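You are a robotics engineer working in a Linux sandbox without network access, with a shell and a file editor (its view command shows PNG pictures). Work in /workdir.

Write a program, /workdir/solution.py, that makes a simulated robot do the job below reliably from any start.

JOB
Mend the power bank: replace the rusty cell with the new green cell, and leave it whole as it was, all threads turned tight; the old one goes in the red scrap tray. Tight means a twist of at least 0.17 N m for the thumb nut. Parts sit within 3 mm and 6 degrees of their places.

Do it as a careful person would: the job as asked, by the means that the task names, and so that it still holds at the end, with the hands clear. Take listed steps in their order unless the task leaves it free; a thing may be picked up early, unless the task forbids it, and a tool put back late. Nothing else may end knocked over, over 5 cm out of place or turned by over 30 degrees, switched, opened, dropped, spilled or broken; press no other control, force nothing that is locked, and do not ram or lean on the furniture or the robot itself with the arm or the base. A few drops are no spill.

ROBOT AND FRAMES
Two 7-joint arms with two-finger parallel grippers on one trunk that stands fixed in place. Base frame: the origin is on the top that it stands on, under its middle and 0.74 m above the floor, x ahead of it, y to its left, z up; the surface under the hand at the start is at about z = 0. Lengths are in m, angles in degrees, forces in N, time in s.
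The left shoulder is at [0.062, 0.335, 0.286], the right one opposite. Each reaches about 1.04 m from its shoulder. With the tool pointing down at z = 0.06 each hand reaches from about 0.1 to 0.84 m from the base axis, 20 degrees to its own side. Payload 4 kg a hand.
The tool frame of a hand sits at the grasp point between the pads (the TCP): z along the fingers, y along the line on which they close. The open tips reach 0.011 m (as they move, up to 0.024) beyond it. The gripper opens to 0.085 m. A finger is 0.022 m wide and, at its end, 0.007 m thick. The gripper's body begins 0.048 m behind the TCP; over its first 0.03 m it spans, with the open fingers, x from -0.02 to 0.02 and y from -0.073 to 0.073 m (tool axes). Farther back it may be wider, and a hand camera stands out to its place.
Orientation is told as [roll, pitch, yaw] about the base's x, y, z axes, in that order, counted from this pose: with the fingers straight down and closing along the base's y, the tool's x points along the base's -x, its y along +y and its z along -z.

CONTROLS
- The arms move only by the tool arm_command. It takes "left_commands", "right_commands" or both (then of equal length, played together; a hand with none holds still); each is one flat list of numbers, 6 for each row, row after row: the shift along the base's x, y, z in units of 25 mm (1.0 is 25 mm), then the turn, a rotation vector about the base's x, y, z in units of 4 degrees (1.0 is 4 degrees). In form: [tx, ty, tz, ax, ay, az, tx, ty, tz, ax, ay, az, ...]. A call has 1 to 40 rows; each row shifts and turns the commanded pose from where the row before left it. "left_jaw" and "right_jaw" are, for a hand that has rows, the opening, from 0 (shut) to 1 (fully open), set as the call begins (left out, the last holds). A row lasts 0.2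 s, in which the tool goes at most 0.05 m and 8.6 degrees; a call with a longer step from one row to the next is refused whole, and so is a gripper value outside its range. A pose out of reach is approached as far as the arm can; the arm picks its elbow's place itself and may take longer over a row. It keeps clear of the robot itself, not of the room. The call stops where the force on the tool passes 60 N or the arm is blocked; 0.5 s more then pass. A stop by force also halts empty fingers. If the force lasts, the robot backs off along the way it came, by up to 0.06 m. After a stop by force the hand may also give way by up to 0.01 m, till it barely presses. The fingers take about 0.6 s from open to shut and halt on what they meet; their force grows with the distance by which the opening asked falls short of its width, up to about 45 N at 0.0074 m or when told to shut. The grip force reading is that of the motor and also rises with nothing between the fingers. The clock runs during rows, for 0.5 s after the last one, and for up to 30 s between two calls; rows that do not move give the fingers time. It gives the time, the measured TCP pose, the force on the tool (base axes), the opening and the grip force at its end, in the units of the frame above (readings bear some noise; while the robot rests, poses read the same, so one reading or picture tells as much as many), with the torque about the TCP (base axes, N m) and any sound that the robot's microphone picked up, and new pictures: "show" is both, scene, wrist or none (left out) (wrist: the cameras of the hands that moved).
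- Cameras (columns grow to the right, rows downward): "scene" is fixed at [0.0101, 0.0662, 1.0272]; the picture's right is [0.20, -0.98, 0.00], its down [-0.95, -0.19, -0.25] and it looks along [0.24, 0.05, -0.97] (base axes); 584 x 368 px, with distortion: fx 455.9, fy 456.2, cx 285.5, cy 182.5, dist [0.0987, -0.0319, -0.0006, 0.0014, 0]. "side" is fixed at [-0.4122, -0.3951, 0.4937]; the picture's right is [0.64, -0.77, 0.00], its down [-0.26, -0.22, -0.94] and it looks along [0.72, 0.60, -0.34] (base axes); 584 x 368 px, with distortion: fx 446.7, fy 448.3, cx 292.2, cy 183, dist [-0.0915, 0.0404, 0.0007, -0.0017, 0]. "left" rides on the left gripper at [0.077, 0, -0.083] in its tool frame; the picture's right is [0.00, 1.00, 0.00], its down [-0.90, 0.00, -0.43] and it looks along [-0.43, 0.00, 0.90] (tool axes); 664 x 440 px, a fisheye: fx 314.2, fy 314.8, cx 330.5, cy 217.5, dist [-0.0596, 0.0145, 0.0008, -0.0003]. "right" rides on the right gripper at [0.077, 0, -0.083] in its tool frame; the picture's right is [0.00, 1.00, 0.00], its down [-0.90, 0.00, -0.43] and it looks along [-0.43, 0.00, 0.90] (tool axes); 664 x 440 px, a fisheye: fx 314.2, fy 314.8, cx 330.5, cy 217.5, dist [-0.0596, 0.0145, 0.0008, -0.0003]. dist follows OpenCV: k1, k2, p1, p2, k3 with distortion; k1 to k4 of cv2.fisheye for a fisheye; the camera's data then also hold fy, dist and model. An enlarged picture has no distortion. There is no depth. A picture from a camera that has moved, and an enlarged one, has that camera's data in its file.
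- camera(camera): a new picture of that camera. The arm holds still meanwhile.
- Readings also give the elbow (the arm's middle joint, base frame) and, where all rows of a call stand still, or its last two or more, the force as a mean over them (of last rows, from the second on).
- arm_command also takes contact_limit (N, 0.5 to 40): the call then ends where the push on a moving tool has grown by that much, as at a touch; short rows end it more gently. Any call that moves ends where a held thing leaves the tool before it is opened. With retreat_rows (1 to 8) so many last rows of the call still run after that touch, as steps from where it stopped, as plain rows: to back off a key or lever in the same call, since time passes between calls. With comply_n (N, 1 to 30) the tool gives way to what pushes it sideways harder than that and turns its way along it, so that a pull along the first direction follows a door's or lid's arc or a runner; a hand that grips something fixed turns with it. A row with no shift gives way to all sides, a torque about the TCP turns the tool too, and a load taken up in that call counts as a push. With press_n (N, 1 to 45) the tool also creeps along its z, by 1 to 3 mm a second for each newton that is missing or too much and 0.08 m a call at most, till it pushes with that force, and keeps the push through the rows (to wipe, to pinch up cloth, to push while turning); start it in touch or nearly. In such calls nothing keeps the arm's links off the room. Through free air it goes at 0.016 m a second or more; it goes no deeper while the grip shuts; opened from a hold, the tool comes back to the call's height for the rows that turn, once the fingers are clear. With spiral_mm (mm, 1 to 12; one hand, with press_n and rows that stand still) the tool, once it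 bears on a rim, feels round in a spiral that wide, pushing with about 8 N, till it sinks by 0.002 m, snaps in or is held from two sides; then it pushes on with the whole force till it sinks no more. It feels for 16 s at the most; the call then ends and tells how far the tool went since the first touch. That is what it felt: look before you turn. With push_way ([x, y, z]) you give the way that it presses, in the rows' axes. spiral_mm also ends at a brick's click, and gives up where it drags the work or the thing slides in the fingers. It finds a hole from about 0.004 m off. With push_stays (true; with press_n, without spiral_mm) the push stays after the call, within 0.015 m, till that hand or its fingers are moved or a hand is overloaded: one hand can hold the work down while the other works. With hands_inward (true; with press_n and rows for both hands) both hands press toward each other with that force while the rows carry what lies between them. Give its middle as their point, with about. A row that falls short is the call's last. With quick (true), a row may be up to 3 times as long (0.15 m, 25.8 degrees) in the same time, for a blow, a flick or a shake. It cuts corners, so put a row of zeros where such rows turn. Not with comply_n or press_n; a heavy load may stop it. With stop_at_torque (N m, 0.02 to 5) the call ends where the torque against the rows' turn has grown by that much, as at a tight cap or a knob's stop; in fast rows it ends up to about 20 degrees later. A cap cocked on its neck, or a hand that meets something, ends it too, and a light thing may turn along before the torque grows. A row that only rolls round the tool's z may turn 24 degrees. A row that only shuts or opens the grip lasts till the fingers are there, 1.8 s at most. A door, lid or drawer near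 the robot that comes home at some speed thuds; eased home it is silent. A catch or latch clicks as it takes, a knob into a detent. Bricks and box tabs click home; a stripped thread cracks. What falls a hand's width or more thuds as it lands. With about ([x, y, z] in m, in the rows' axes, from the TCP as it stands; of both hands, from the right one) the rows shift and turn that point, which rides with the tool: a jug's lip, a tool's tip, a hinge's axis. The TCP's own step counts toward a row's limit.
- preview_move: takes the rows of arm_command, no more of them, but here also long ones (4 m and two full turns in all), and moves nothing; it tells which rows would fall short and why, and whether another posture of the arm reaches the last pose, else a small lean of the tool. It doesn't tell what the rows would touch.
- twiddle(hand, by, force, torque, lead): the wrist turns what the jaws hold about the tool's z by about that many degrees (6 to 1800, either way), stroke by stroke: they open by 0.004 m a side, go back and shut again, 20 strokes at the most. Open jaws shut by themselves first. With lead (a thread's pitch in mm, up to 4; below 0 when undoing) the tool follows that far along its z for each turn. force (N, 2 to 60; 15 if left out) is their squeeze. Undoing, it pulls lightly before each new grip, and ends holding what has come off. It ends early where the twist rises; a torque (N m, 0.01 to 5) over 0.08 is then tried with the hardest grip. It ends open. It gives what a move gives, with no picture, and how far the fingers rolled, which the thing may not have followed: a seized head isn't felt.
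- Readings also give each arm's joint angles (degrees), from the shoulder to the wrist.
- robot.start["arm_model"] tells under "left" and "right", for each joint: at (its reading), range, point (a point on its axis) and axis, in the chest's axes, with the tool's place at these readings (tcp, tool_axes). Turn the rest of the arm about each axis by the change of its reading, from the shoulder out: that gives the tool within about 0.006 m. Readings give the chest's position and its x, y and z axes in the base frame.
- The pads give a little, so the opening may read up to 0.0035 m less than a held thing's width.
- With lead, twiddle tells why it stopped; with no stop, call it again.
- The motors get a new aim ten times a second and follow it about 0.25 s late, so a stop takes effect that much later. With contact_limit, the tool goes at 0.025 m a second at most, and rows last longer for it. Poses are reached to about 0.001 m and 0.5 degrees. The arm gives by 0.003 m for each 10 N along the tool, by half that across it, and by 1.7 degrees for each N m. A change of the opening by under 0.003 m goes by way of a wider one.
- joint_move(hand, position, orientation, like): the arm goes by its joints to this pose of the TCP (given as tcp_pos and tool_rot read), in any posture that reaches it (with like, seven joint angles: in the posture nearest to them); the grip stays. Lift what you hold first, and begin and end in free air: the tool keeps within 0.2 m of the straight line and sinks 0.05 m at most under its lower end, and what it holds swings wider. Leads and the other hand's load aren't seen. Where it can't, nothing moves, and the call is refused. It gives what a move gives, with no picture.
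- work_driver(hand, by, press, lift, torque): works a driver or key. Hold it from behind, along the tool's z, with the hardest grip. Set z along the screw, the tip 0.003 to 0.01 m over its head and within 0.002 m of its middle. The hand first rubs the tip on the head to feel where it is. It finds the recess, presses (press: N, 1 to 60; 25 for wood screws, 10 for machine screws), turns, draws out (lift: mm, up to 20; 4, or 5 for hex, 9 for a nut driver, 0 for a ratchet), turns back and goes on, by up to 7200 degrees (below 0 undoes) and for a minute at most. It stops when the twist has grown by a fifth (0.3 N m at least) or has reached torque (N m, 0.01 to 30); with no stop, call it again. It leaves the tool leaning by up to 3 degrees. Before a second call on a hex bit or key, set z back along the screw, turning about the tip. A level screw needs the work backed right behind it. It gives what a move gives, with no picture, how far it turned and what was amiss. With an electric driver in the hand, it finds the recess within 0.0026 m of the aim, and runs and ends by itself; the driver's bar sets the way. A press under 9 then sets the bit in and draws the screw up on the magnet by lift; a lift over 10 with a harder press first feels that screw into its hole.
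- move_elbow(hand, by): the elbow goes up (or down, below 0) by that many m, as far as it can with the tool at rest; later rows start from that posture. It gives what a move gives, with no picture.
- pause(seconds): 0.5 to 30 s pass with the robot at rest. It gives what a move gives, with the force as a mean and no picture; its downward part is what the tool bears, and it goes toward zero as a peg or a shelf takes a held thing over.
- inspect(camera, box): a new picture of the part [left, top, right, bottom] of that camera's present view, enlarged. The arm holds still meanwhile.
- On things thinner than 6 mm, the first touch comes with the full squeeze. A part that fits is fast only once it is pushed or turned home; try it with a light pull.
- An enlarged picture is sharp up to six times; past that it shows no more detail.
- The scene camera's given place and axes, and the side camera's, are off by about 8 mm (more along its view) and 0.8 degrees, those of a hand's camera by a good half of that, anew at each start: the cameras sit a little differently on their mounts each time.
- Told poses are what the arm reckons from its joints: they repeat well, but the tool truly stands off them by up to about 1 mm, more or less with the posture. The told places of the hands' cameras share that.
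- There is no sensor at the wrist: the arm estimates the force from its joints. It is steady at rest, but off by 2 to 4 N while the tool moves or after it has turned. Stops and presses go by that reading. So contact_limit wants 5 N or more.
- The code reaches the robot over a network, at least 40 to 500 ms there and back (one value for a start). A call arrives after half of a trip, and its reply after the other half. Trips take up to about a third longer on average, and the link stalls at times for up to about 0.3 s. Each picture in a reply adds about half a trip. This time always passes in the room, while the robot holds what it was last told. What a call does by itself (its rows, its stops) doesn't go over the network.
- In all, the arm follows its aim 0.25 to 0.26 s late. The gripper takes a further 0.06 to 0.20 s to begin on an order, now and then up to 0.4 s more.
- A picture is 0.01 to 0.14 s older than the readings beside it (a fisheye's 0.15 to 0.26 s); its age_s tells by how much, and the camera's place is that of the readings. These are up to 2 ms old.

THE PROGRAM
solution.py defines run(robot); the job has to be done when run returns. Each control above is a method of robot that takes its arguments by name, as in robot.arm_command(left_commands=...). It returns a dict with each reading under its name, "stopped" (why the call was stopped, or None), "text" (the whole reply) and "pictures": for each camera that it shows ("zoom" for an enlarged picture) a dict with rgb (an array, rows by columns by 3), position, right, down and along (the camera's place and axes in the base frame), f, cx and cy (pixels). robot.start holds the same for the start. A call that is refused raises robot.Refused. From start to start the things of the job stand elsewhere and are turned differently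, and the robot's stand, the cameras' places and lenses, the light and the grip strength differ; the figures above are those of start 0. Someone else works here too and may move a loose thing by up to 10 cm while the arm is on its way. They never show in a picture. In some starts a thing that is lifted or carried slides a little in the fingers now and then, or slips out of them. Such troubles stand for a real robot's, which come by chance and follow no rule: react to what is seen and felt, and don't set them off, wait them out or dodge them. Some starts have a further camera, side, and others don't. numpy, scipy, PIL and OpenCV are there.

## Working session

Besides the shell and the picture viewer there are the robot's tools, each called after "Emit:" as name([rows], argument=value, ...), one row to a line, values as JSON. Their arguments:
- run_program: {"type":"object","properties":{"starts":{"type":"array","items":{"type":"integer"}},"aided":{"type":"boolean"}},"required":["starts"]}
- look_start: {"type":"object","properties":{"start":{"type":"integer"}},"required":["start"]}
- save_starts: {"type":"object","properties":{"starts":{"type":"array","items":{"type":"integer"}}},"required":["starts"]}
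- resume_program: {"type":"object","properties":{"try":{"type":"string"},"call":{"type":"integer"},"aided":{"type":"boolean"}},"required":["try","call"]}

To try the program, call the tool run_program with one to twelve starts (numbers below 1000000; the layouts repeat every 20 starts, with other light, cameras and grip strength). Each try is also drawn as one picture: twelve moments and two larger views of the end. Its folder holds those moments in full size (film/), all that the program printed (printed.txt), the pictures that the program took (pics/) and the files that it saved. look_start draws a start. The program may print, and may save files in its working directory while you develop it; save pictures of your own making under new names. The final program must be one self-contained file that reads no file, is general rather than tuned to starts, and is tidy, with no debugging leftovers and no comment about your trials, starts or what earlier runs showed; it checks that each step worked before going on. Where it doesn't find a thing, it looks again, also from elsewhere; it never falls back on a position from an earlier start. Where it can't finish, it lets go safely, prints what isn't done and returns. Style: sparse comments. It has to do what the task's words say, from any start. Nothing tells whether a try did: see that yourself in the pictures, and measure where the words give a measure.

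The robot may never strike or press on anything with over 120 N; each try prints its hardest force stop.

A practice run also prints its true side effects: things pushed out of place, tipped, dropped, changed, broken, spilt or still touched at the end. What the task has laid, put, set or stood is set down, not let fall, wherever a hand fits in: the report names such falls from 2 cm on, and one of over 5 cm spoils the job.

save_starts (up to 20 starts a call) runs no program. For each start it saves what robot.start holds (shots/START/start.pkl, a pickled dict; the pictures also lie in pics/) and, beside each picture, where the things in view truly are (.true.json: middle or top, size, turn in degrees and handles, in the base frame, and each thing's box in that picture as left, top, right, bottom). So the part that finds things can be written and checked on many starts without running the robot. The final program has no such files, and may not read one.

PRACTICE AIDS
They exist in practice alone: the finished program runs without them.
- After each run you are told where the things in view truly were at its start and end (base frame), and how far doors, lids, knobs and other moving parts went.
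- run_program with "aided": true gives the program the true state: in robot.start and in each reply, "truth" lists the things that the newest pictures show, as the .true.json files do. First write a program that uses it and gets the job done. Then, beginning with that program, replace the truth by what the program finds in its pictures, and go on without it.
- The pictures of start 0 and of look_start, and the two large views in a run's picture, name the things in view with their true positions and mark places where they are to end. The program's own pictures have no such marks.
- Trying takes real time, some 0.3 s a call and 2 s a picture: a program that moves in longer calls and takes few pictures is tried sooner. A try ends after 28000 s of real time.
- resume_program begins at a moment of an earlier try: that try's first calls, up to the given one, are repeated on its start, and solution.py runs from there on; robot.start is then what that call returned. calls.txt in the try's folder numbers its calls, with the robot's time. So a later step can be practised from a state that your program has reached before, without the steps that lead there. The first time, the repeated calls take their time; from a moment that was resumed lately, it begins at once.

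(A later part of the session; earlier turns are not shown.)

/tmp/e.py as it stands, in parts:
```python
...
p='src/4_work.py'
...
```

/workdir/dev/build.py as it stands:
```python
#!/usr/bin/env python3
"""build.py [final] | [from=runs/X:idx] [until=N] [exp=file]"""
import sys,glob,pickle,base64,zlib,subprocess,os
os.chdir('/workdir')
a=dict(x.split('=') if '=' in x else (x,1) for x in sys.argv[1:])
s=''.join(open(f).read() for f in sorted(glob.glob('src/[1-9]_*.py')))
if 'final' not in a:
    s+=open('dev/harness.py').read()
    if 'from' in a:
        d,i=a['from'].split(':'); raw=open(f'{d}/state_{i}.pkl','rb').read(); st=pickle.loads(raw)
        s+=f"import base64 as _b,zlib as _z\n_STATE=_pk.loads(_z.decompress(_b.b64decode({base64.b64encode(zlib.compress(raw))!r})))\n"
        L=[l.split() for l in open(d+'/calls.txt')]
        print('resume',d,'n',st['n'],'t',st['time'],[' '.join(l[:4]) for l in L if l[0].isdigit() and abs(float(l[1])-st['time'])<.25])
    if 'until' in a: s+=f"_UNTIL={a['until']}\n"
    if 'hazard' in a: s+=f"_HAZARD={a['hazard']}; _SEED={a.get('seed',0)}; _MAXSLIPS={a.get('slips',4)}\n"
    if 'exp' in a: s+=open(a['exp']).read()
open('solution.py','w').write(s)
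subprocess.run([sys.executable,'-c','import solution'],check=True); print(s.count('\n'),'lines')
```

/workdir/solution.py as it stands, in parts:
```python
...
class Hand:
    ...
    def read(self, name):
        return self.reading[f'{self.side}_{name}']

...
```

```bash
cd /workdir && python3 dev/build.py final && cp solution.py dev/final_042.py && sed -n 108,301p solution.py; python3 -m pyflakes solution.py 2>&1 | head; awk 'length>120{print FILENAME": "FNR}' solution.py; grep -n "open(\|truth\|pickle\|print(" solution.py; python3 - <<'E'
import ast,re
s=open('/workdir/solution.py').read()
t=ast.parse(s)
names=[n.name for n in ast.walk(t) if isinstance(n,(ast.FunctionDef,ast.ClassDef))]
names+=[x.id for n in t.body if isinstance(n,ast.Assign) for tg in n.targets for x in ast.walk(tg) if isinstance(x,ast.Name)]
print('unused:',[n for n in set(names) if len(re.findall(r'\b'+n+r'\b',s))<2])
E
```

```text
1637 lines


def finger_solids(opening):
    """Convex pieces that cover the gripper, in the tool frame."""
    inner = opening / 2 - .001
    pad = box((-.012, .012), (inner, inner + .0105), (-.016, .025))
    root = box((-.0145, .0145), (inner + .001, inner + .019), (-.03, .006))
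    knuckle = box((-.021, .021), (.008, .064), (-.07, -.056))
    link = np.vstack([box((-.021, .021), (inner + .001, inner + .024), (-.03, -.012)), knuckle])
    palm = box((-.022, .022), (-.04, .04), (-.075, -.047))
    return [palm] + [piece * (1, side, 1) for piece in (pad, root, link) for side in (1, -1)]


@dataclass
class Eye:
    """What has been learnt about a hand camera."""
    table: np.ndarray = None
    mount: np.ndarray = field(default_factory=pose)
    calibrated: bool = False


class View:
    """A hand camera's picture, with the camera's pose and lens."""

    def __init__(self, picture, eye, tool, opening):
        self.eye, self.tool = eye, tool
        axes = np.column_stack([picture[key] for key in ('right', 'down', 'along')])
        self.told = pose(picture['position'], Rotation.from_matrix(axes).as_matrix())
        self.focal = np.array([picture['f'], picture.get('fy', picture['f'])])
        self.centre = np.array([picture['cx'], picture['cy']])
        self.bend = picture['dist'] if picture.get('model') == 'fisheye' else None
        self.noise = 1 if self.bend is not None else 2
        self.rgb = cv2.GaussianBlur(picture['rgb'].astype(np.float32), (0, 0), .7)
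        self.scores = {}
        self.clear = np.ones(self.rgb.shape[:2], np.uint8)
        if self.bend is not None:
            rim = self.clear.shape[1] // 2 - 10
            self.clear = cv2.circle(self.clear * 0, self.centre.astype(int), rim, 1, -1)
        for piece in finger_solids(opening):
            self.cover(piece, tool)
        if eye.table is None:
            eye.table = self.table_colour()

    @property
    def camera(self):
        return self.told @ self.eye.mount

    def pixels(self, local):
        """Pixels of points given in the camera's frame."""
        side = np.hypot(local[..., 0], local[..., 1]) + 1e-12
        if self.bend is None:
            radius = side / np.maximum(local[..., 2], 1e-3)
        else:
            angle = np.minimum(np.arctan2(side, local[..., 2]), 1.4)
            radius = angle * np.polyval([*self.bend[::-1], 1], angle ** 2)
        return local[..., :2] * (radius / side)[..., None] * self.focal + self.centre

    def project(self, points):
        return self.pixels(apply(inv(self.camera), points))

    def on_plane(self, pixel, height):
        """The point at that height that a pixel of a whole picture shows."""
        flat = (pixel - self.centre) / self.focal
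        angle = radius = norm(flat) + 1e-9
        for _ in range(8):
            angle = radius / np.polyval([*self.bend[::-1], 1], angle ** 2)
        ray = self.camera[:3, :3] @ [*flat / radius * np.sin(angle), np.cos(angle)]
        return self.camera[:3, 3] + ray * (height - self.camera[2, 3]) / min(ray[2], -1e-3)

    def outline(self, solid, frame):
        """Points round the silhouette of a convex solid, in the solid's own frame."""
        local = apply(inv(self.camera) @ frame, solid)
        flat = local[:, :2] / np.maximum(local[:, 2:], 1e-3)
        order = cv2.convexHull(flat.astype(np.float32), returnPoints=False).ravel()
        order = np.r_[order, order[0]]
        run = np.r_[0, np.cumsum(norm(np.diff(self.pixels(local[order]), axis=0), axis=1))]
        stops = np.linspace(0, run[-1], int(np.clip(run[-1] / 3, 24, 160)), endpoint=False)
        return np.column_stack([np.interp(stops, run, column) for column in solid[order].T])

    def silhouette(self, solid, frame):
        return self.project(apply(frame, self.outline(solid, frame))).astype(np.float32)

    def cover(self, solid, frame):
        """Disregard the pixels that this solid takes up."""
        cv2.fillPoly(self.clear, [self.silhouette(solid, frame).round().astype(np.int32)], 0)

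    def table_colour(self):
        seen = self.rgb[self.clear > 0]
        greenish = seen[(seen[:, 1] > 1.15 * seen[:, 0]) & (seen[:, 1] > 1.03 * seen[:, 2])]
        if len(greenish) < .05 * len(seen):
            raise Trouble('the table is not in view')
        return np.median(greenish / greenish[:, 1:2], axis=0) * np.median(greenish[:, 1])

    @cached_property
    def shades(self):
        level = self.rgb / self.eye.table * TABLE_TINT
        red, green, blue = np.log(level + .02).transpose(2, 0, 1)
        return red - green, blue - green, level.mean(axis=2) / TABLE_TINT.mean()

    def score(self, colours):
        """How much each pixel looks like one of the named colours, from 0 to 1."""
        if colours not in self.scores:
            layers = [COLOURS[name](*self.shades) for name in colours.split()]
            self.scores[colours] = np.minimum(sum(layers), 1).astype(np.float32)
        return self.scores[colours]

    def share(self, colours, points):
        """The mean score at those of the points that are in plain view."""
        pixels = self.project(points)
        seen = sample(self.clear, pixels) > 0
        return sample(self.score(colours), pixels)[seen].mean() if seen.any() else np.nan

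    def contrast(self, face):
        """How much the middle of a round face differs from the ring round it; None if it is out of view."""
        rings = [self.project(apply(face, lathe((radius, 0)))) for radius in (.0014, .0063)]
        if not sample(self.clear, rings[0]).all():
            return None
        inner, outer = [np.log(sample(self.rgb, ring) + 20) for ring in rings]
        return np.percentile(norm(inner - np.median(outer, axis=0), axis=1), 65)

    def edges(self, solid, colours, frame, reach):
        """Seek the solid's colour edge within reach of its expected silhouette.

        Gives the outline points whose edge was found, the edge pixels, their normals,
        and which points were in plain view."""
        points = self.outline(solid, frame)
        pixels = self.project(apply(frame, points))
        normals = (np.roll(pixels, -1, 0) - np.roll(pixels, 1, 0))[:, ::-1] * (1, -1)
        normals /= norm(normals, axis=1, keepdims=True) + 1e-9
        normals *= np.sign(np.sum(normals * (pixels - pixels.mean(0))))
        span = max(2., reach * self.focal[0] / norm(frame[:3, 3] - self.camera[:3, 3]))
        steps = np.arange(-np.ceil(span) - 4, np.ceil(span) + 4.1, .5)
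        lines = pixels[:, None] + steps[:, None] * normals[:, None]
        clear = ndimage.minimum_filter1d(sample(self.clear, lines), 9, axis=1) > 0
        fall = ndimage.correlate1d(sample(self.score(colours), lines), [1] * 5 + [0] * 3 + [-1] * 5, axis=1) / 5
        fall = fall * clear * (abs(steps) <= span)
        best = np.argmax(fall - .2 * abs(steps) / span, axis=1)
        found = fall[np.arange(len(best)), best] > .4
        slope = np.sum(np.gradient(sample(self.rgb, lines), axis=1) ** 2, axis=2)
        offset = steps[best]
        for _ in range(3):
            weight = slope * np.exp(-(steps - offset[:, None]) ** 2 / 4.5) + 1e-9
            offset = weight @ steps / weight.sum(axis=1)
        edge = pixels + offset[:, None] * normals
        return points[found], edge[found], normals[found], clear[:, len(steps) // 2] | found


def sample(image, pixels):
    pixels = np.atleast_2d(pixels).astype(np.float32)
    flat = pixels.reshape(-1, pixels.shape[-2], 2)
    values = cv2.remap(image, flat, None, cv2.INTER_LINEAR)
    return values.reshape(pixels.shape[:-1] + image.shape[2:])


def fit(views, marks, frames, spread, reach):
    """Fit parameters, with a Gaussian prior round zero, to the edges of marks (solid, colours).

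    frames(parameters) gives the marks' pose for each view. Returns the parameters and,
    for each view, the share of the visible outline that the fit explains."""
    spread = np.asarray(spread, float)
    free = spread > 0
    values = np.zeros(free.sum() + 1)

    def parameters(values):
        full = np.zeros(len(spread))
        full[free] = values[:-1] * spread[free]
        return full

    def edges(view, frame, reach):
        return [np.concatenate(part) for part in zip(*(view.edges(*mark, frame, reach) for mark in marks))]

    def misses(values):
        """Distances to the edges, in units of their noise; the last value swells the whole outline."""
        return [np.sum((view.project(apply(frame, points)) - edge) * normals, axis=1) / view.noise + values[-1] * .4
                for view, frame, (points, edge, normals, _) in zip(views, frames(parameters(values)), found)]

    def cost(values, slack):
        miss = np.concatenate(misses(values))
        return np.r_[miss / np.sqrt(1 + abs(miss) / slack), values]

    for share, slack in (1, 3), (.6, 2), (.3, 1), (0, .4), (0, .4):
        within = max(reach * share, .0012)
        found = [edges(view, frame, within) for view, frame in zip(views, frames(parameters(values)))]
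        if sum(len(points) for points, *_ in found) < 8:
            return parameters(values), np.zeros(len(views))
        values = optimize.least_squares(cost, values, args=(slack,), method='lm', xtol=1e-4, ftol=1e-4).x
    return parameters(values), np.array([np.sum(abs(miss) < 1.2) / max(visible.sum(), 12)
                                         for miss, (*_, visible) in zip(misses(values), found)])


def refine(views, marks, frame, spread, reach):
    """Fit the pose of something that stands still; gives the pose and the fit's quality."""
    step, quality = fit(views, marks, lambda step: [nudged(frame, step)] * len(views), spread, reach)
    return nudged(frame, step), quality
python3.13: No module named pyflakes
466:    def footprint(self, corners, margin):
473:        self.height[self.footprint(corners, margin) & (self.height > height)] = height
476:        self.height[self.footprint(corners, 0) & (self.height < height)] = height
482:            inside = self.footprint(corners, 0)
1621:                print(f'Trying to {name}: {trouble}')
1635:        print('Not done:', ', '.join(name for name, _ in steps))
unused: []
```

Emit:
run_program(starts=[228,229,230,231,232,233,234,235,236,237,238,239])

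```text
start 228: the program ran to its end; ended at 968 s after 496 calls; force stops 0; side effects: none; picture: runs/042_start228/film.png
truly, at the start (base frame, m): green cell middle [0.391, 0.202, 0.033], turned 143.0 degrees; yellow hood middle [0.228, -0.04, 0.075], turned -90.0 degrees; thumb nut middle [0.228, 0.028, 0.105], turned -90.0 degrees; thumb nut middle [0.228, -0.108, 0.105], turned -90.0 degrees; scrap top [0.318, -0.29, 0.004], turned -90.0 degrees; leaflet middle [0.516, -0.057, 0.133], turned -94.0 degrees; ring binder middle [0.588, -0.59, 0.159], turned -90.0 degrees; red scrap tray middle [0.318, -0.29, 0.012], turned -90.0 degrees; power bank middle [0.212, -0.04, 0.056], turned -90.0 degrees
truly, at the end (base frame, m): green cell middle [0.228, -0.04, 0.049], turned 174.0 degrees; blue contact board middle [0.228, -0.04, 0.087], turned -89.0 degrees; yellow hood middle [0.228, -0.039, 0.075], turned -90.0 degrees; thumb nut middle [0.227, 0.028, 0.105], turned -66.0 degrees; thumb nut middle [0.228, -0.108, 0.105], turned -69.0 degrees; rusty cell middle [0.335, -0.292, 0.037], turned -120.0 degrees; scrap top [0.318, -0.29, 0.004], turned -90.0 degrees; power bank middle [0.212, -0.04, 0.056], turned -90.0 degrees; red scrap tray middle [0.318, -0.29, 0.012], turned -90.0 degrees; leaflet middle [0.516, -0.057, 0.133], turned -94.0 degrees
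Trying to tighten the second nut: the fingers missed the second thumb nut

start 229: the program ran to its end; ended at 916 s after 478 calls; force stops 0; side effects: none; picture: runs/042_start229/film.png
truly, at the start (base frame, m): green cell middle [0.3, 0.011, 0.033], turned 159.0 degrees; yellow hood middle [0.228, -0.09, 0.075], turned -90.0 degrees; thumb nut middle [0.228, -0.022, 0.105], turned -90.0 degrees; thumb nut middle [0.228, -0.158, 0.105], turned -90.0 degrees; scrap top [0.223, -0.255, 0.004], turned -175.0 degrees; ring binder middle [0.588, -0.64, 0.159], turned -90.0 degrees; leaflet middle [0.523, -0.123, 0.133], turned -73.0 degrees; red scrap tray middle [0.223, -0.255, 0.012], turned -175.0 degrees; power bank middle [0.212, -0.09, 0.056], turned -90.0 degrees
truly, at the end (base frame, m): green cell middle [0.228, -0.091, 0.049], turned -156.0 degrees; blue contact board middle [0.228, -0.09, 0.087], turned -90.0 degrees; yellow hood middle [0.228, -0.09, 0.075], turned -90.0 degrees; thumb nut middle [0.227, -0.022, 0.105], turned 144.0 degrees; thumb nut middle [0.228, -0.158, 0.105], turned 12.0 degrees; rusty cell middle [0.254, -0.267, 0.037], turned -145.0 degrees; scrap top [0.223, -0.255, 0.004], turned -175.0 degrees; power bank middle [0.212, -0.09, 0.056], turned -90.0 degrees; red scrap tray middle [0.223, -0.255, 0.012], turned -175.0 degrees; leaflet middle [0.523, -0.123, 0.133], turned -73.0 degrees

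start 230: the program ran to its end; ended at 1080 s after 492 calls; force stops 0; side effects: none; picture: runs/042_start230/film.png
truly, at the start (base frame, m): green cell middle [0.113, 0.147, 0.033], turned 3.0 degrees; yellow hood middle [0.228, 0.06, 0.075], turned -90.0 degrees; thumb nut middle [0.228, 0.128, 0.105], turned -90.0 degrees; thumb nut middle [0.228, -0.008, 0.105], turned -90.0 degrees; scrap top [0.318, -0.19, 0.004], turned -90.0 degrees; leaflet middle [0.527, 0.136, 0.133], turned -89.0 degrees; red scrap tray middle [0.318, -0.19, 0.012], turned -90.0 degrees; power bank middle [0.212, 0.06, 0.056], turned -90.0 degrees; ring binder middle [0.588, -0.49, 0.159], turned -90.0 degrees
truly, at the end (base frame, m): green cell middle [0.228, 0.059, 0.049], turned 33.0 degrees; blue contact board middle [0.228, 0.059, 0.087], turned -89.0 degrees; yellow hood middle [0.228, 0.06, 0.075], turned -90.0 degrees; thumb nut middle [0.228, 0.128, 0.105], turned -40.0 degrees; thumb nut middle [0.228, -0.008, 0.105], turned 108.0 degrees; rusty cell middle [0.319, -0.188, 0.037], turned -120.0 degrees; scrap top [0.318, -0.19, 0.004], turned -90.0 degrees; power bank middle [0.212, 0.06, 0.056], turned -90.0 degrees; red scrap tray middle [0.318, -0.19, 0.012], turned -90.0 degrees; leaflet middle [0.527, 0.136, 0.133], turned -89.0 degrees
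Trying to put back the contact board: the fingers missed the contact board

start 231: the program ran to its end; ended at 1099 s after 499 calls; force stops 0; side effects: none; picture: runs/042_start231/film.png
truly, at the start (base frame, m): green cell middle [0.197, 0.141, 0.033], turned 24.0 degrees; yellow hood middle [0.228, -0.04, 0.075], turned -90.0 degrees; thumb nut middle [0.228, 0.028, 0.105], turned -90.0 degrees; thumb nut middle [0.228, -0.108, 0.105], turned -90.0 degrees; scrap top [0.318, -0.29, 0.004], turned -90.0 degrees; leaflet middle [0.534, -0.154, 0.133], turned -76.0 degrees; red scrap tray middle [0.318, -0.29, 0.012], turned -90.0 degrees; ring binder middle [0.588, -0.59, 0.159], turned -90.0 degrees
truly, at the end (base frame, m): green cell middle [0.228, -0.04, 0.049], turned 40.0 degrees; blue contact board middle [0.228, -0.041, 0.087], turned -90.0 degrees; yellow hood middle [0.227, -0.041, 0.075], turned -90.0 degrees; thumb nut middle [0.227, 0.027, 0.105], turned -35.0 degrees; thumb nut middle [0.228, -0.109, 0.105], turned 136.0 degrees; rusty cell middle [0.334, -0.291, 0.037], turned -150.0 degrees; scrap top [0.318, -0.29, 0.004], turned -90.0 degrees; power bank middle [0.212, -0.041, 0.056], turned -90.0 degrees; red scrap tray middle [0.318, -0.29, 0.012], turned -90.0 degrees; leaflet middle [0.534, -0.154, 0.133], turned -76.0 degrees
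Trying to tighten the second nut: the fingers missed the second thumb nut

start 232: the program ran to its end; ended at 918 s after 475 calls; force stops 0; side effects: none; picture: runs/042_start232/film.png
truly, at the start (base frame, m): green cell middle [0.35, 0.151, 0.033], turned -163.0 degrees; yellow hood middle [0.204, 0.093, 0.075], turned -135.0 degrees; thumb nut middle [0.252, 0.141, 0.105], turned -135.0 degrees; thumb nut middle [0.156, 0.045, 0.105], turned -135.0 degrees; scrap top [0.091, -0.147, 0.004], turned -135.0 degrees; leaflet middle [0.427, -0.016, 0.133], turned -132.0 degrees; orange key middle [0.605, 0.466, 0.007], turned -130.0 degrees; white key middle [0.564, 0.509, 0.007], turned -122.0 degrees; white key middle [0.649, 0.424, 0.007], turned -118.0 degrees
truly, at the end (base frame, m): green cell middle [0.204, 0.094, 0.049], turned -179.0 degrees; blue contact board middle [0.204, 0.094, 0.087], turned -134.0 degrees; yellow hood middle [0.204, 0.094, 0.075], turned -135.0 degrees; thumb nut middle [0.251, 0.142, 0.105], turned -85.0 degrees; thumb nut middle [0.156, 0.045, 0.105], turned 46.0 degrees; rusty cell middle [0.111, -0.125, 0.037], turned -135.0 degrees; scrap top [0.09, -0.147, 0.004], turned -135.0 degrees; power bank middle [0.192, 0.105, 0.056], turned -135.0 degrees; red scrap tray middle [0.09, -0.147, 0.012], turned -135.0 degrees; leaflet middle [0.427, -0.016, 0.133], turned -132.0 degrees

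start 233: the program ran to its end; ended at 1198 s after 492 calls; force stops 0; side effects: none; picture: runs/042_start233/film.png
truly, at the start (base frame, m): green cell middle [0.345, 0.134, 0.033], turned 20.0 degrees; yellow hood middle [0.228, 0.06, 0.075], turned -90.0 degrees; thumb nut middle [0.228, 0.128, 0.105], turned -90.0 degrees; thumb nut middle [0.228, -0.008, 0.105], turned -90.0 degrees; scrap top [0.318, -0.19, 0.004], turned -90.0 degrees; leaflet middle [0.54, 0.001, 0.133], turned -95.0 degrees; red scrap tray middle [0.318, -0.19, 0.012], turned -90.0 degrees; ring binder middle [0.588, -0.49, 0.159], turned -90.0 degrees; power bank middle [0.212, 0.06, 0.056], turned -90.0 degrees
truly, at the end (base frame, m): green cell middle [0.228, 0.059, 0.049], turned 49.0 degrees; blue contact board middle [0.228, 0.06, 0.087], turned -90.0 degrees; yellow hood middle [0.228, 0.06, 0.075], turned -90.0 degrees; thumb nut middle [0.228, 0.128, 0.105], turned -38.0 degrees; thumb nut middle [0.228, -0.008, 0.105], turned 153.0 degrees; rusty cell middle [0.32, -0.191, 0.037], turned -120.0 degrees; scrap top [0.318, -0.19, 0.004], turned -90.0 degrees; power bank middle [0.212, 0.059, 0.056], turned -90.0 degrees; red scrap tray middle [0.318, -0.19, 0.012], turned -90.0 degrees; leaflet middle [0.54, 0.001, 0.133], turned -95.0 degrees

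start 234: the program ran to its end; ended at 1371 s after 605 calls; force stops 0; side effects: none; picture: runs/042_start234/film.png
truly, at the start (base frame, m): green cell middle [0.172, 0.2, 0.033], turned -50.0 degrees; yellow hood middle [0.178, -0.09, 0.075], turned -90.0 degrees; thumb nut middle [0.178, -0.022, 0.105], turned -90.0 degrees; thumb nut middle [0.178, -0.158, 0.105], turned -90.0 degrees; scrap top [0.268, -0.34, 0.004], turned -90.0 degrees; ring binder middle [0.538, -0.64, 0.159], turned -90.0 degrees; leaflet middle [0.487, -0.213, 0.133], turned -103.0 degrees; red scrap tray middle [0.268, -0.34, 0.012], turned -90.0 degrees; magnifying glass middle [0.568, 0.33, 0.009], turned -65.0 degrees
truly, at the end (base frame, m): green cell middle [0.178, -0.09, 0.049], turned -35.0 degrees; blue contact board middle [0.178, -0.09, 0.087], turned -89.0 degrees; yellow hood middle [0.178, -0.091, 0.075], turned -89.0 degrees; thumb nut middle [0.177, -0.022, 0.105], turned 114.0 degrees; thumb nut middle [0.178, -0.158, 0.105], turned -42.0 degrees; rusty cell middle [0.267, -0.344, 0.013], turned 180.0 degrees; scrap top [0.269, -0.35, 0.004], turned -88.0 degrees; power bank middle [0.162, -0.09, 0.056], turned -90.0 degrees; red scrap tray middle [0.269, -0.35, 0.012], turned -88.0 degrees; leaflet middle [0.487, -0.213, 0.133], turned -103.0 degrees
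Trying to put the rusty cell in the tray: the load slipped out of the fingers
Trying to put the rusty cell in the tray: the load slipped out of the fingers
Trying to put back the contact board: the fingers missed the contact board

start 235: the program ran to its end; ended at 1195 s after 561 calls; force stops 0; side effects: none; picture: runs/042_start235/film.png
truly, at the start (base frame, m): green cell middle [0.416, -0.131, 0.033], turned 174.0 degrees; yellow hood middle [0.228, -0.04, 0.075], turned -90.0 degrees; thumb nut middle [0.228, 0.028, 0.105], turned -90.0 degrees; thumb nut middle [0.228, -0.108, 0.105], turned -90.0 degrees; scrap top [0.318, -0.29, 0.004], turned -90.0 degrees; ring binder middle [0.588, -0.59, 0.159], turned -90.0 degrees; leaflet middle [0.549, 0.009, 0.133], turned -89.0 degrees; red scrap tray middle [0.318, -0.29, 0.012], turned -90.0 degrees; power bank middle [0.212, -0.04, 0.056], turned -90.0 degrees
truly, at the end (base frame, m): green cell middle [0.228, -0.04, 0.049], turned 100.0 degrees; blue contact board middle [0.228, -0.04, 0.087], turned -90.0 degrees; yellow hood middle [0.227, -0.041, 0.075], turned -90.0 degrees; thumb nut middle [0.227, 0.028, 0.105], turned -56.0 degrees; thumb nut middle [0.228, -0.108, 0.105], turned 131.0 degrees; rusty cell middle [0.323, -0.294, 0.013], turned -180.0 degrees; scrap top [0.318, -0.29, 0.004], turned -90.0 degrees; power bank middle [0.212, -0.04, 0.056], turned -90.0 degrees; red scrap tray middle [0.318, -0.29, 0.012], turned -90.0 degrees; leaflet middle [0.549, 0.009, 0.133], turned -89.0 degrees
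Trying to put the rusty cell in the tray: the load slipped out of the fingers
Trying to put back the hood: the load slipped out of the fingers

start 236: the program ran to its end; ended at 964 s after 468 calls; force stops 0; side effects: none; picture: runs/042_start236/film.png
truly, at the start (base frame, m): green cell middle [0.242, 0.277, 0.033], turned -106.0 degrees; yellow hood middle [0.228, 0.06, 0.075], turned -90.0 degrees; thumb nut middle [0.228, 0.128, 0.105], turned -90.0 degrees; thumb nut middle [0.228, -0.008, 0.105], turned -90.0 degrees; scrap top [0.318, -0.19, 0.004], turned -90.0 degrees; leaflet middle [0.533, -0.019, 0.133], turned -83.0 degrees; red scrap tray middle [0.318, -0.19, 0.012], turned -90.0 degrees; magnifying glass middle [0.618, 0.48, 0.009], turned -65.0 degrees; power bank middle [0.212, 0.06, 0.056], turned -90.0 degrees; ring binder middle [0.588, -0.49, 0.159], turned -90.0 degrees; white key middle [0.309, 0.608, 0.007], turned -73.0 degrees
truly, at the end (base frame, m): green cell middle [0.228, 0.061, 0.049], turned -90.0 degrees; blue contact board middle [0.228, 0.061, 0.087], turned -89.0 degrees; yellow hood middle [0.228, 0.061, 0.075], turned -90.0 degrees; thumb nut middle [0.228, 0.128, 0.105], turned -50.0 degrees; thumb nut middle [0.228, -0.008, 0.105], turned 136.0 degrees; rusty cell middle [0.319, -0.191, 0.037], turned -120.0 degrees; scrap top [0.318, -0.19, 0.004], turned -90.0 degrees; power bank middle [0.212, 0.06, 0.056], turned -90.0 degrees; red scrap tray middle [0.318, -0.19, 0.012], turned -90.0 degrees; leaflet middle [0.533, -0.019, 0.133], turned -83.0 degrees

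start 237: the program ran to its end; ended at 981 s after 477 calls; force stops 0; side effects: none; picture: runs/042_start237/film.png
truly, at the start (base frame, m): green cell middle [0.091, -0.032, 0.033], turned 177.0 degrees; yellow hood middle [0.228, -0.04, 0.075], turned -90.0 degrees; thumb nut middle [0.228, 0.028, 0.105], turned -90.0 degrees; thumb nut middle [0.228, -0.108, 0.105], turned -90.0 degrees; scrap top [0.269, -0.199, 0.004], turned 13.0 degrees; ring binder middle [0.588, -0.59, 0.159], turned -90.0 degrees; leaflet middle [0.568, -0.169, 0.133], turned -107.0 degrees; red scrap tray middle [0.269, -0.199, 0.012], turned 13.0 degrees; power bank middle [0.212, -0.04, 0.056], turned -90.0 degrees
truly, at the end (base frame, m): green cell middle [0.227, -0.04, 0.049], turned -47.0 degrees; blue contact board middle [0.228, -0.04, 0.087], turned -90.0 degrees; yellow hood middle [0.228, -0.04, 0.075], turned -90.0 degrees; thumb nut middle [0.227, 0.028, 0.105], turned -54.0 degrees; thumb nut middle [0.228, -0.108, 0.105], turned 142.0 degrees; rusty cell middle [0.294, -0.18, 0.037], turned -107.0 degrees; scrap top [0.269, -0.199, 0.004], turned 13.0 degrees; power bank middle [0.212, -0.041, 0.056], turned -90.0 degrees; red scrap tray middle [0.269, -0.199, 0.012], turned 13.0 degrees; leaflet middle [0.568, -0.169, 0.133], turned -107.0 degrees

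start 238: the program ran to its end; ended at 962 s after 479 calls; force stops 0; side effects: none; picture: runs/042_start238/film.png
truly, at the start (base frame, m): green cell middle [0.268, 0.32, 0.033], turned -52.0 degrees; yellow hood middle [0.228, -0.04, 0.075], turned -90.0 degrees; thumb nut middle [0.228, 0.028, 0.105], turned -90.0 degrees; thumb nut middle [0.228, -0.108, 0.105], turned -90.0 degrees; scrap top [0.318, -0.29, 0.004], turned -90.0 degrees; leaflet middle [0.521, -0.123, 0.133], turned -88.0 degrees; power bank middle [0.212, -0.04, 0.056], turned -90.0 degrees; ring binder middle [0.588, -0.59, 0.159], turned -90.0 degrees; red scrap tray middle [0.318, -0.29, 0.012], turned -90.0 degrees; magnifying glass middle [0.618, 0.38, 0.009], turned -65.0 degrees
truly, at the end (base frame, m): green cell middle [0.228, -0.04, 0.049], turned -37.0 degrees; blue contact board middle [0.228, -0.04, 0.087], turned -90.0 degrees; yellow hood middle [0.228, -0.04, 0.075], turned -90.0 degrees; thumb nut middle [0.227, 0.028, 0.105], turned -57.0 degrees; thumb nut middle [0.228, -0.108, 0.105], turned 108.0 degrees; rusty cell middle [0.335, -0.291, 0.037], turned -120.0 degrees; scrap top [0.318, -0.29, 0.004], turned -90.0 degrees; power bank middle [0.212, -0.04, 0.056], turned -90.0 degrees; red scrap tray middle [0.318, -0.29, 0.012], turned -90.0 degrees; leaflet middle [0.521, -0.123, 0.133], turned -88.0 degrees

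start 239: the program ran to its end; ended at 965 s after 486 calls; force stops 0; side effects: none; picture: runs/042_start239/film.png
truly, at the start (base frame, m): green cell middle [0.341, 0.162, 0.033], turned 123.0 degrees; yellow hood middle [0.228, 0.06, 0.075], turned -90.0 degrees; thumb nut middle [0.228, 0.128, 0.105], turned -90.0 degrees; thumb nut middle [0.228, -0.008, 0.105], turned -90.0 degrees; scrap top [0.318, -0.19, 0.004], turned -90.0 degrees; leaflet middle [0.558, 0.033, 0.133], turned -90.0 degrees; red scrap tray middle [0.318, -0.19, 0.012], turned -90.0 degrees; magnifying glass middle [0.618, 0.48, 0.009], turned -65.0 degrees; power bank middle [0.212, 0.06, 0.056], turned -90.0 degrees; ring binder middle [0.588, -0.49, 0.159], turned -90.0 degrees
truly, at the end (base frame, m): green cell middle [0.228, 0.06, 0.049], turned 154.0 degrees; blue contact board middle [0.228, 0.06, 0.087], turned -90.0 degrees; yellow hood middle [0.228, 0.059, 0.075], turned -90.0 degrees; thumb nut middle [0.228, 0.128, 0.105], turned -64.0 degrees; thumb nut middle [0.229, -0.008, 0.105], turned 122.0 degrees; rusty cell middle [0.319, -0.19, 0.037], turned -120.0 degrees; scrap top [0.318, -0.19, 0.004], turned -90.0 degrees; power bank middle [0.212, 0.06, 0.056], turned -90.0 degrees; red scrap tray middle [0.318, -0.19, 0.012], turned -90.0 degrees; leaflet middle [0.558, 0.033, 0.133], turned -90.0 degrees
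```

View /workdir/runs/042_start234/film.png

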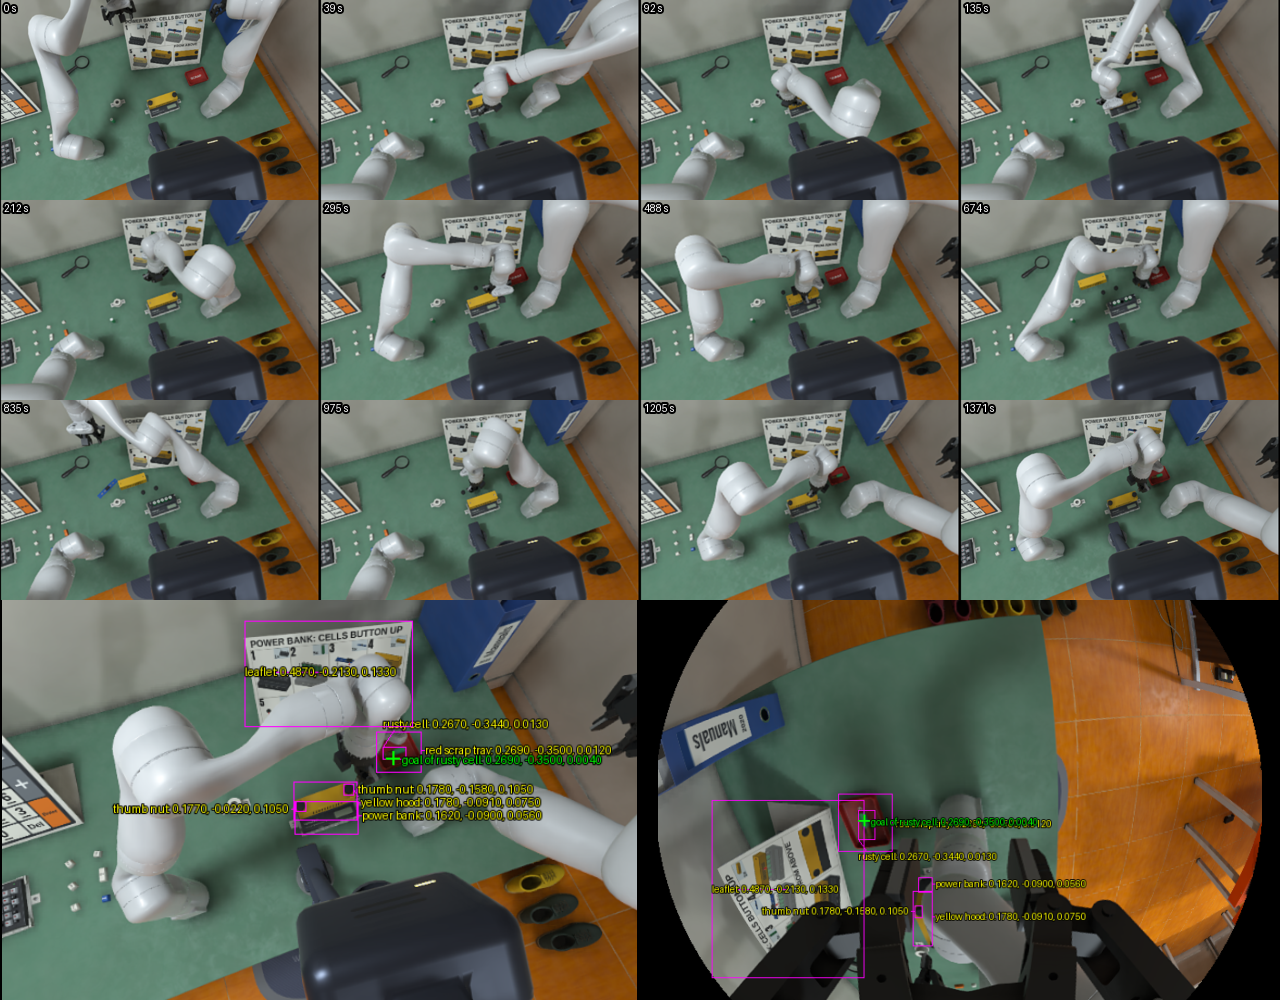

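```bash
cd /workdir && ls runs/042_start234 runs/042_start234/film; grep -n twiddle runs/042_start234/calls.txt | cut -c1-260; for d in runs/042_*; do echo $d $(grep -c "twiddle" $d/calls.txt) $(grep -ci "torque asked" $d/calls.txt) $(grep -ci "crack" $d/calls.txt) $(grep -ci "thud" $d/calls.txt); done; cmp solution.py dev/final_042.py && echo same
```

```text
runs/042_start234:
calls.txt
film
film.png
pics
printed.txt
solution.py

runs/042_start234/film:
00_0s.png
01_39s.png
02_92s.png
03_135s.png
04_212s.png
05_295s.png
06_488s.png
07_674s.png
08_835s.png
09_975s.png
10_1205s.png
11_1371s.png
78:78 201.1 s twiddle
165:165 438.7 s twiddle
509:509 1137.2 s twiddle
598:598 1361.2 s twiddle
runs/042_start228 4 0 0 0
runs/042_start229 4 0 0 0
runs/042_start230 4 0 0 0
runs/042_start231 4 0 0 0
runs/042_start232 4 0 0 0
runs/042_start233 4 0 0 0
runs/042_start234 4 0 0 0
runs/042_start235 4 0 0 0
runs/042_start236 4 0 0 0
runs/042_start237 4 0 0 0
runs/042_start238 4 0 0 0
runs/042_start239 4 0 0 0
same
```

```bash
cd /workdir && grep -h "twiddle:" runs/0[34]*/out.txt | sed 's/.*twiddle: //' | sort | uniq -c; python3 - <<'E'
import glob,cv2,numpy as np
ims=[]
for d in sorted(glob.glob('runs/042_*')):
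    f=sorted(p for p in glob.glob(d+'/pics/*.png') if 'zoom' not in p)
    f=sorted(f,key=lambda p:int(p.split('/')[-1].split('_')[0]))[-2]
    im=cv2.resize(cv2.imread(f),(420,278)); cv2.putText(im,d[-3:],(5,22),0,.8,(0,255,255),2); ims.append(im)
cv2.imwrite('/tmp/ends.png',np.vstack([np.hstack(ims[i:i+3]) for i in range(0,12,3)]))
E
```

```text
    116 it has come off its thread and is still held 
      1 it turns too hard, or the strokes slip, at about 0.45 N m 
      1 it turns too hard, or the strokes slip, at about 0.48 N m 
      3 it turns too hard, or the strokes slip, at about 0.49 N m 
      1 it turns too hard, or the strokes slip, at about 0.50 N m 
      2 it turns too hard, or the strokes slip, at about 0.51 N m 
      1 it turns too hard, or the strokes slip, at about 0.53 N m 
      1 it turns too hard, or the strokes slip, at about 0.56 N m 
      3 the jaws are shut, and hold nothing 
    101 the twist at the wrist rose to the torque asked for 
```

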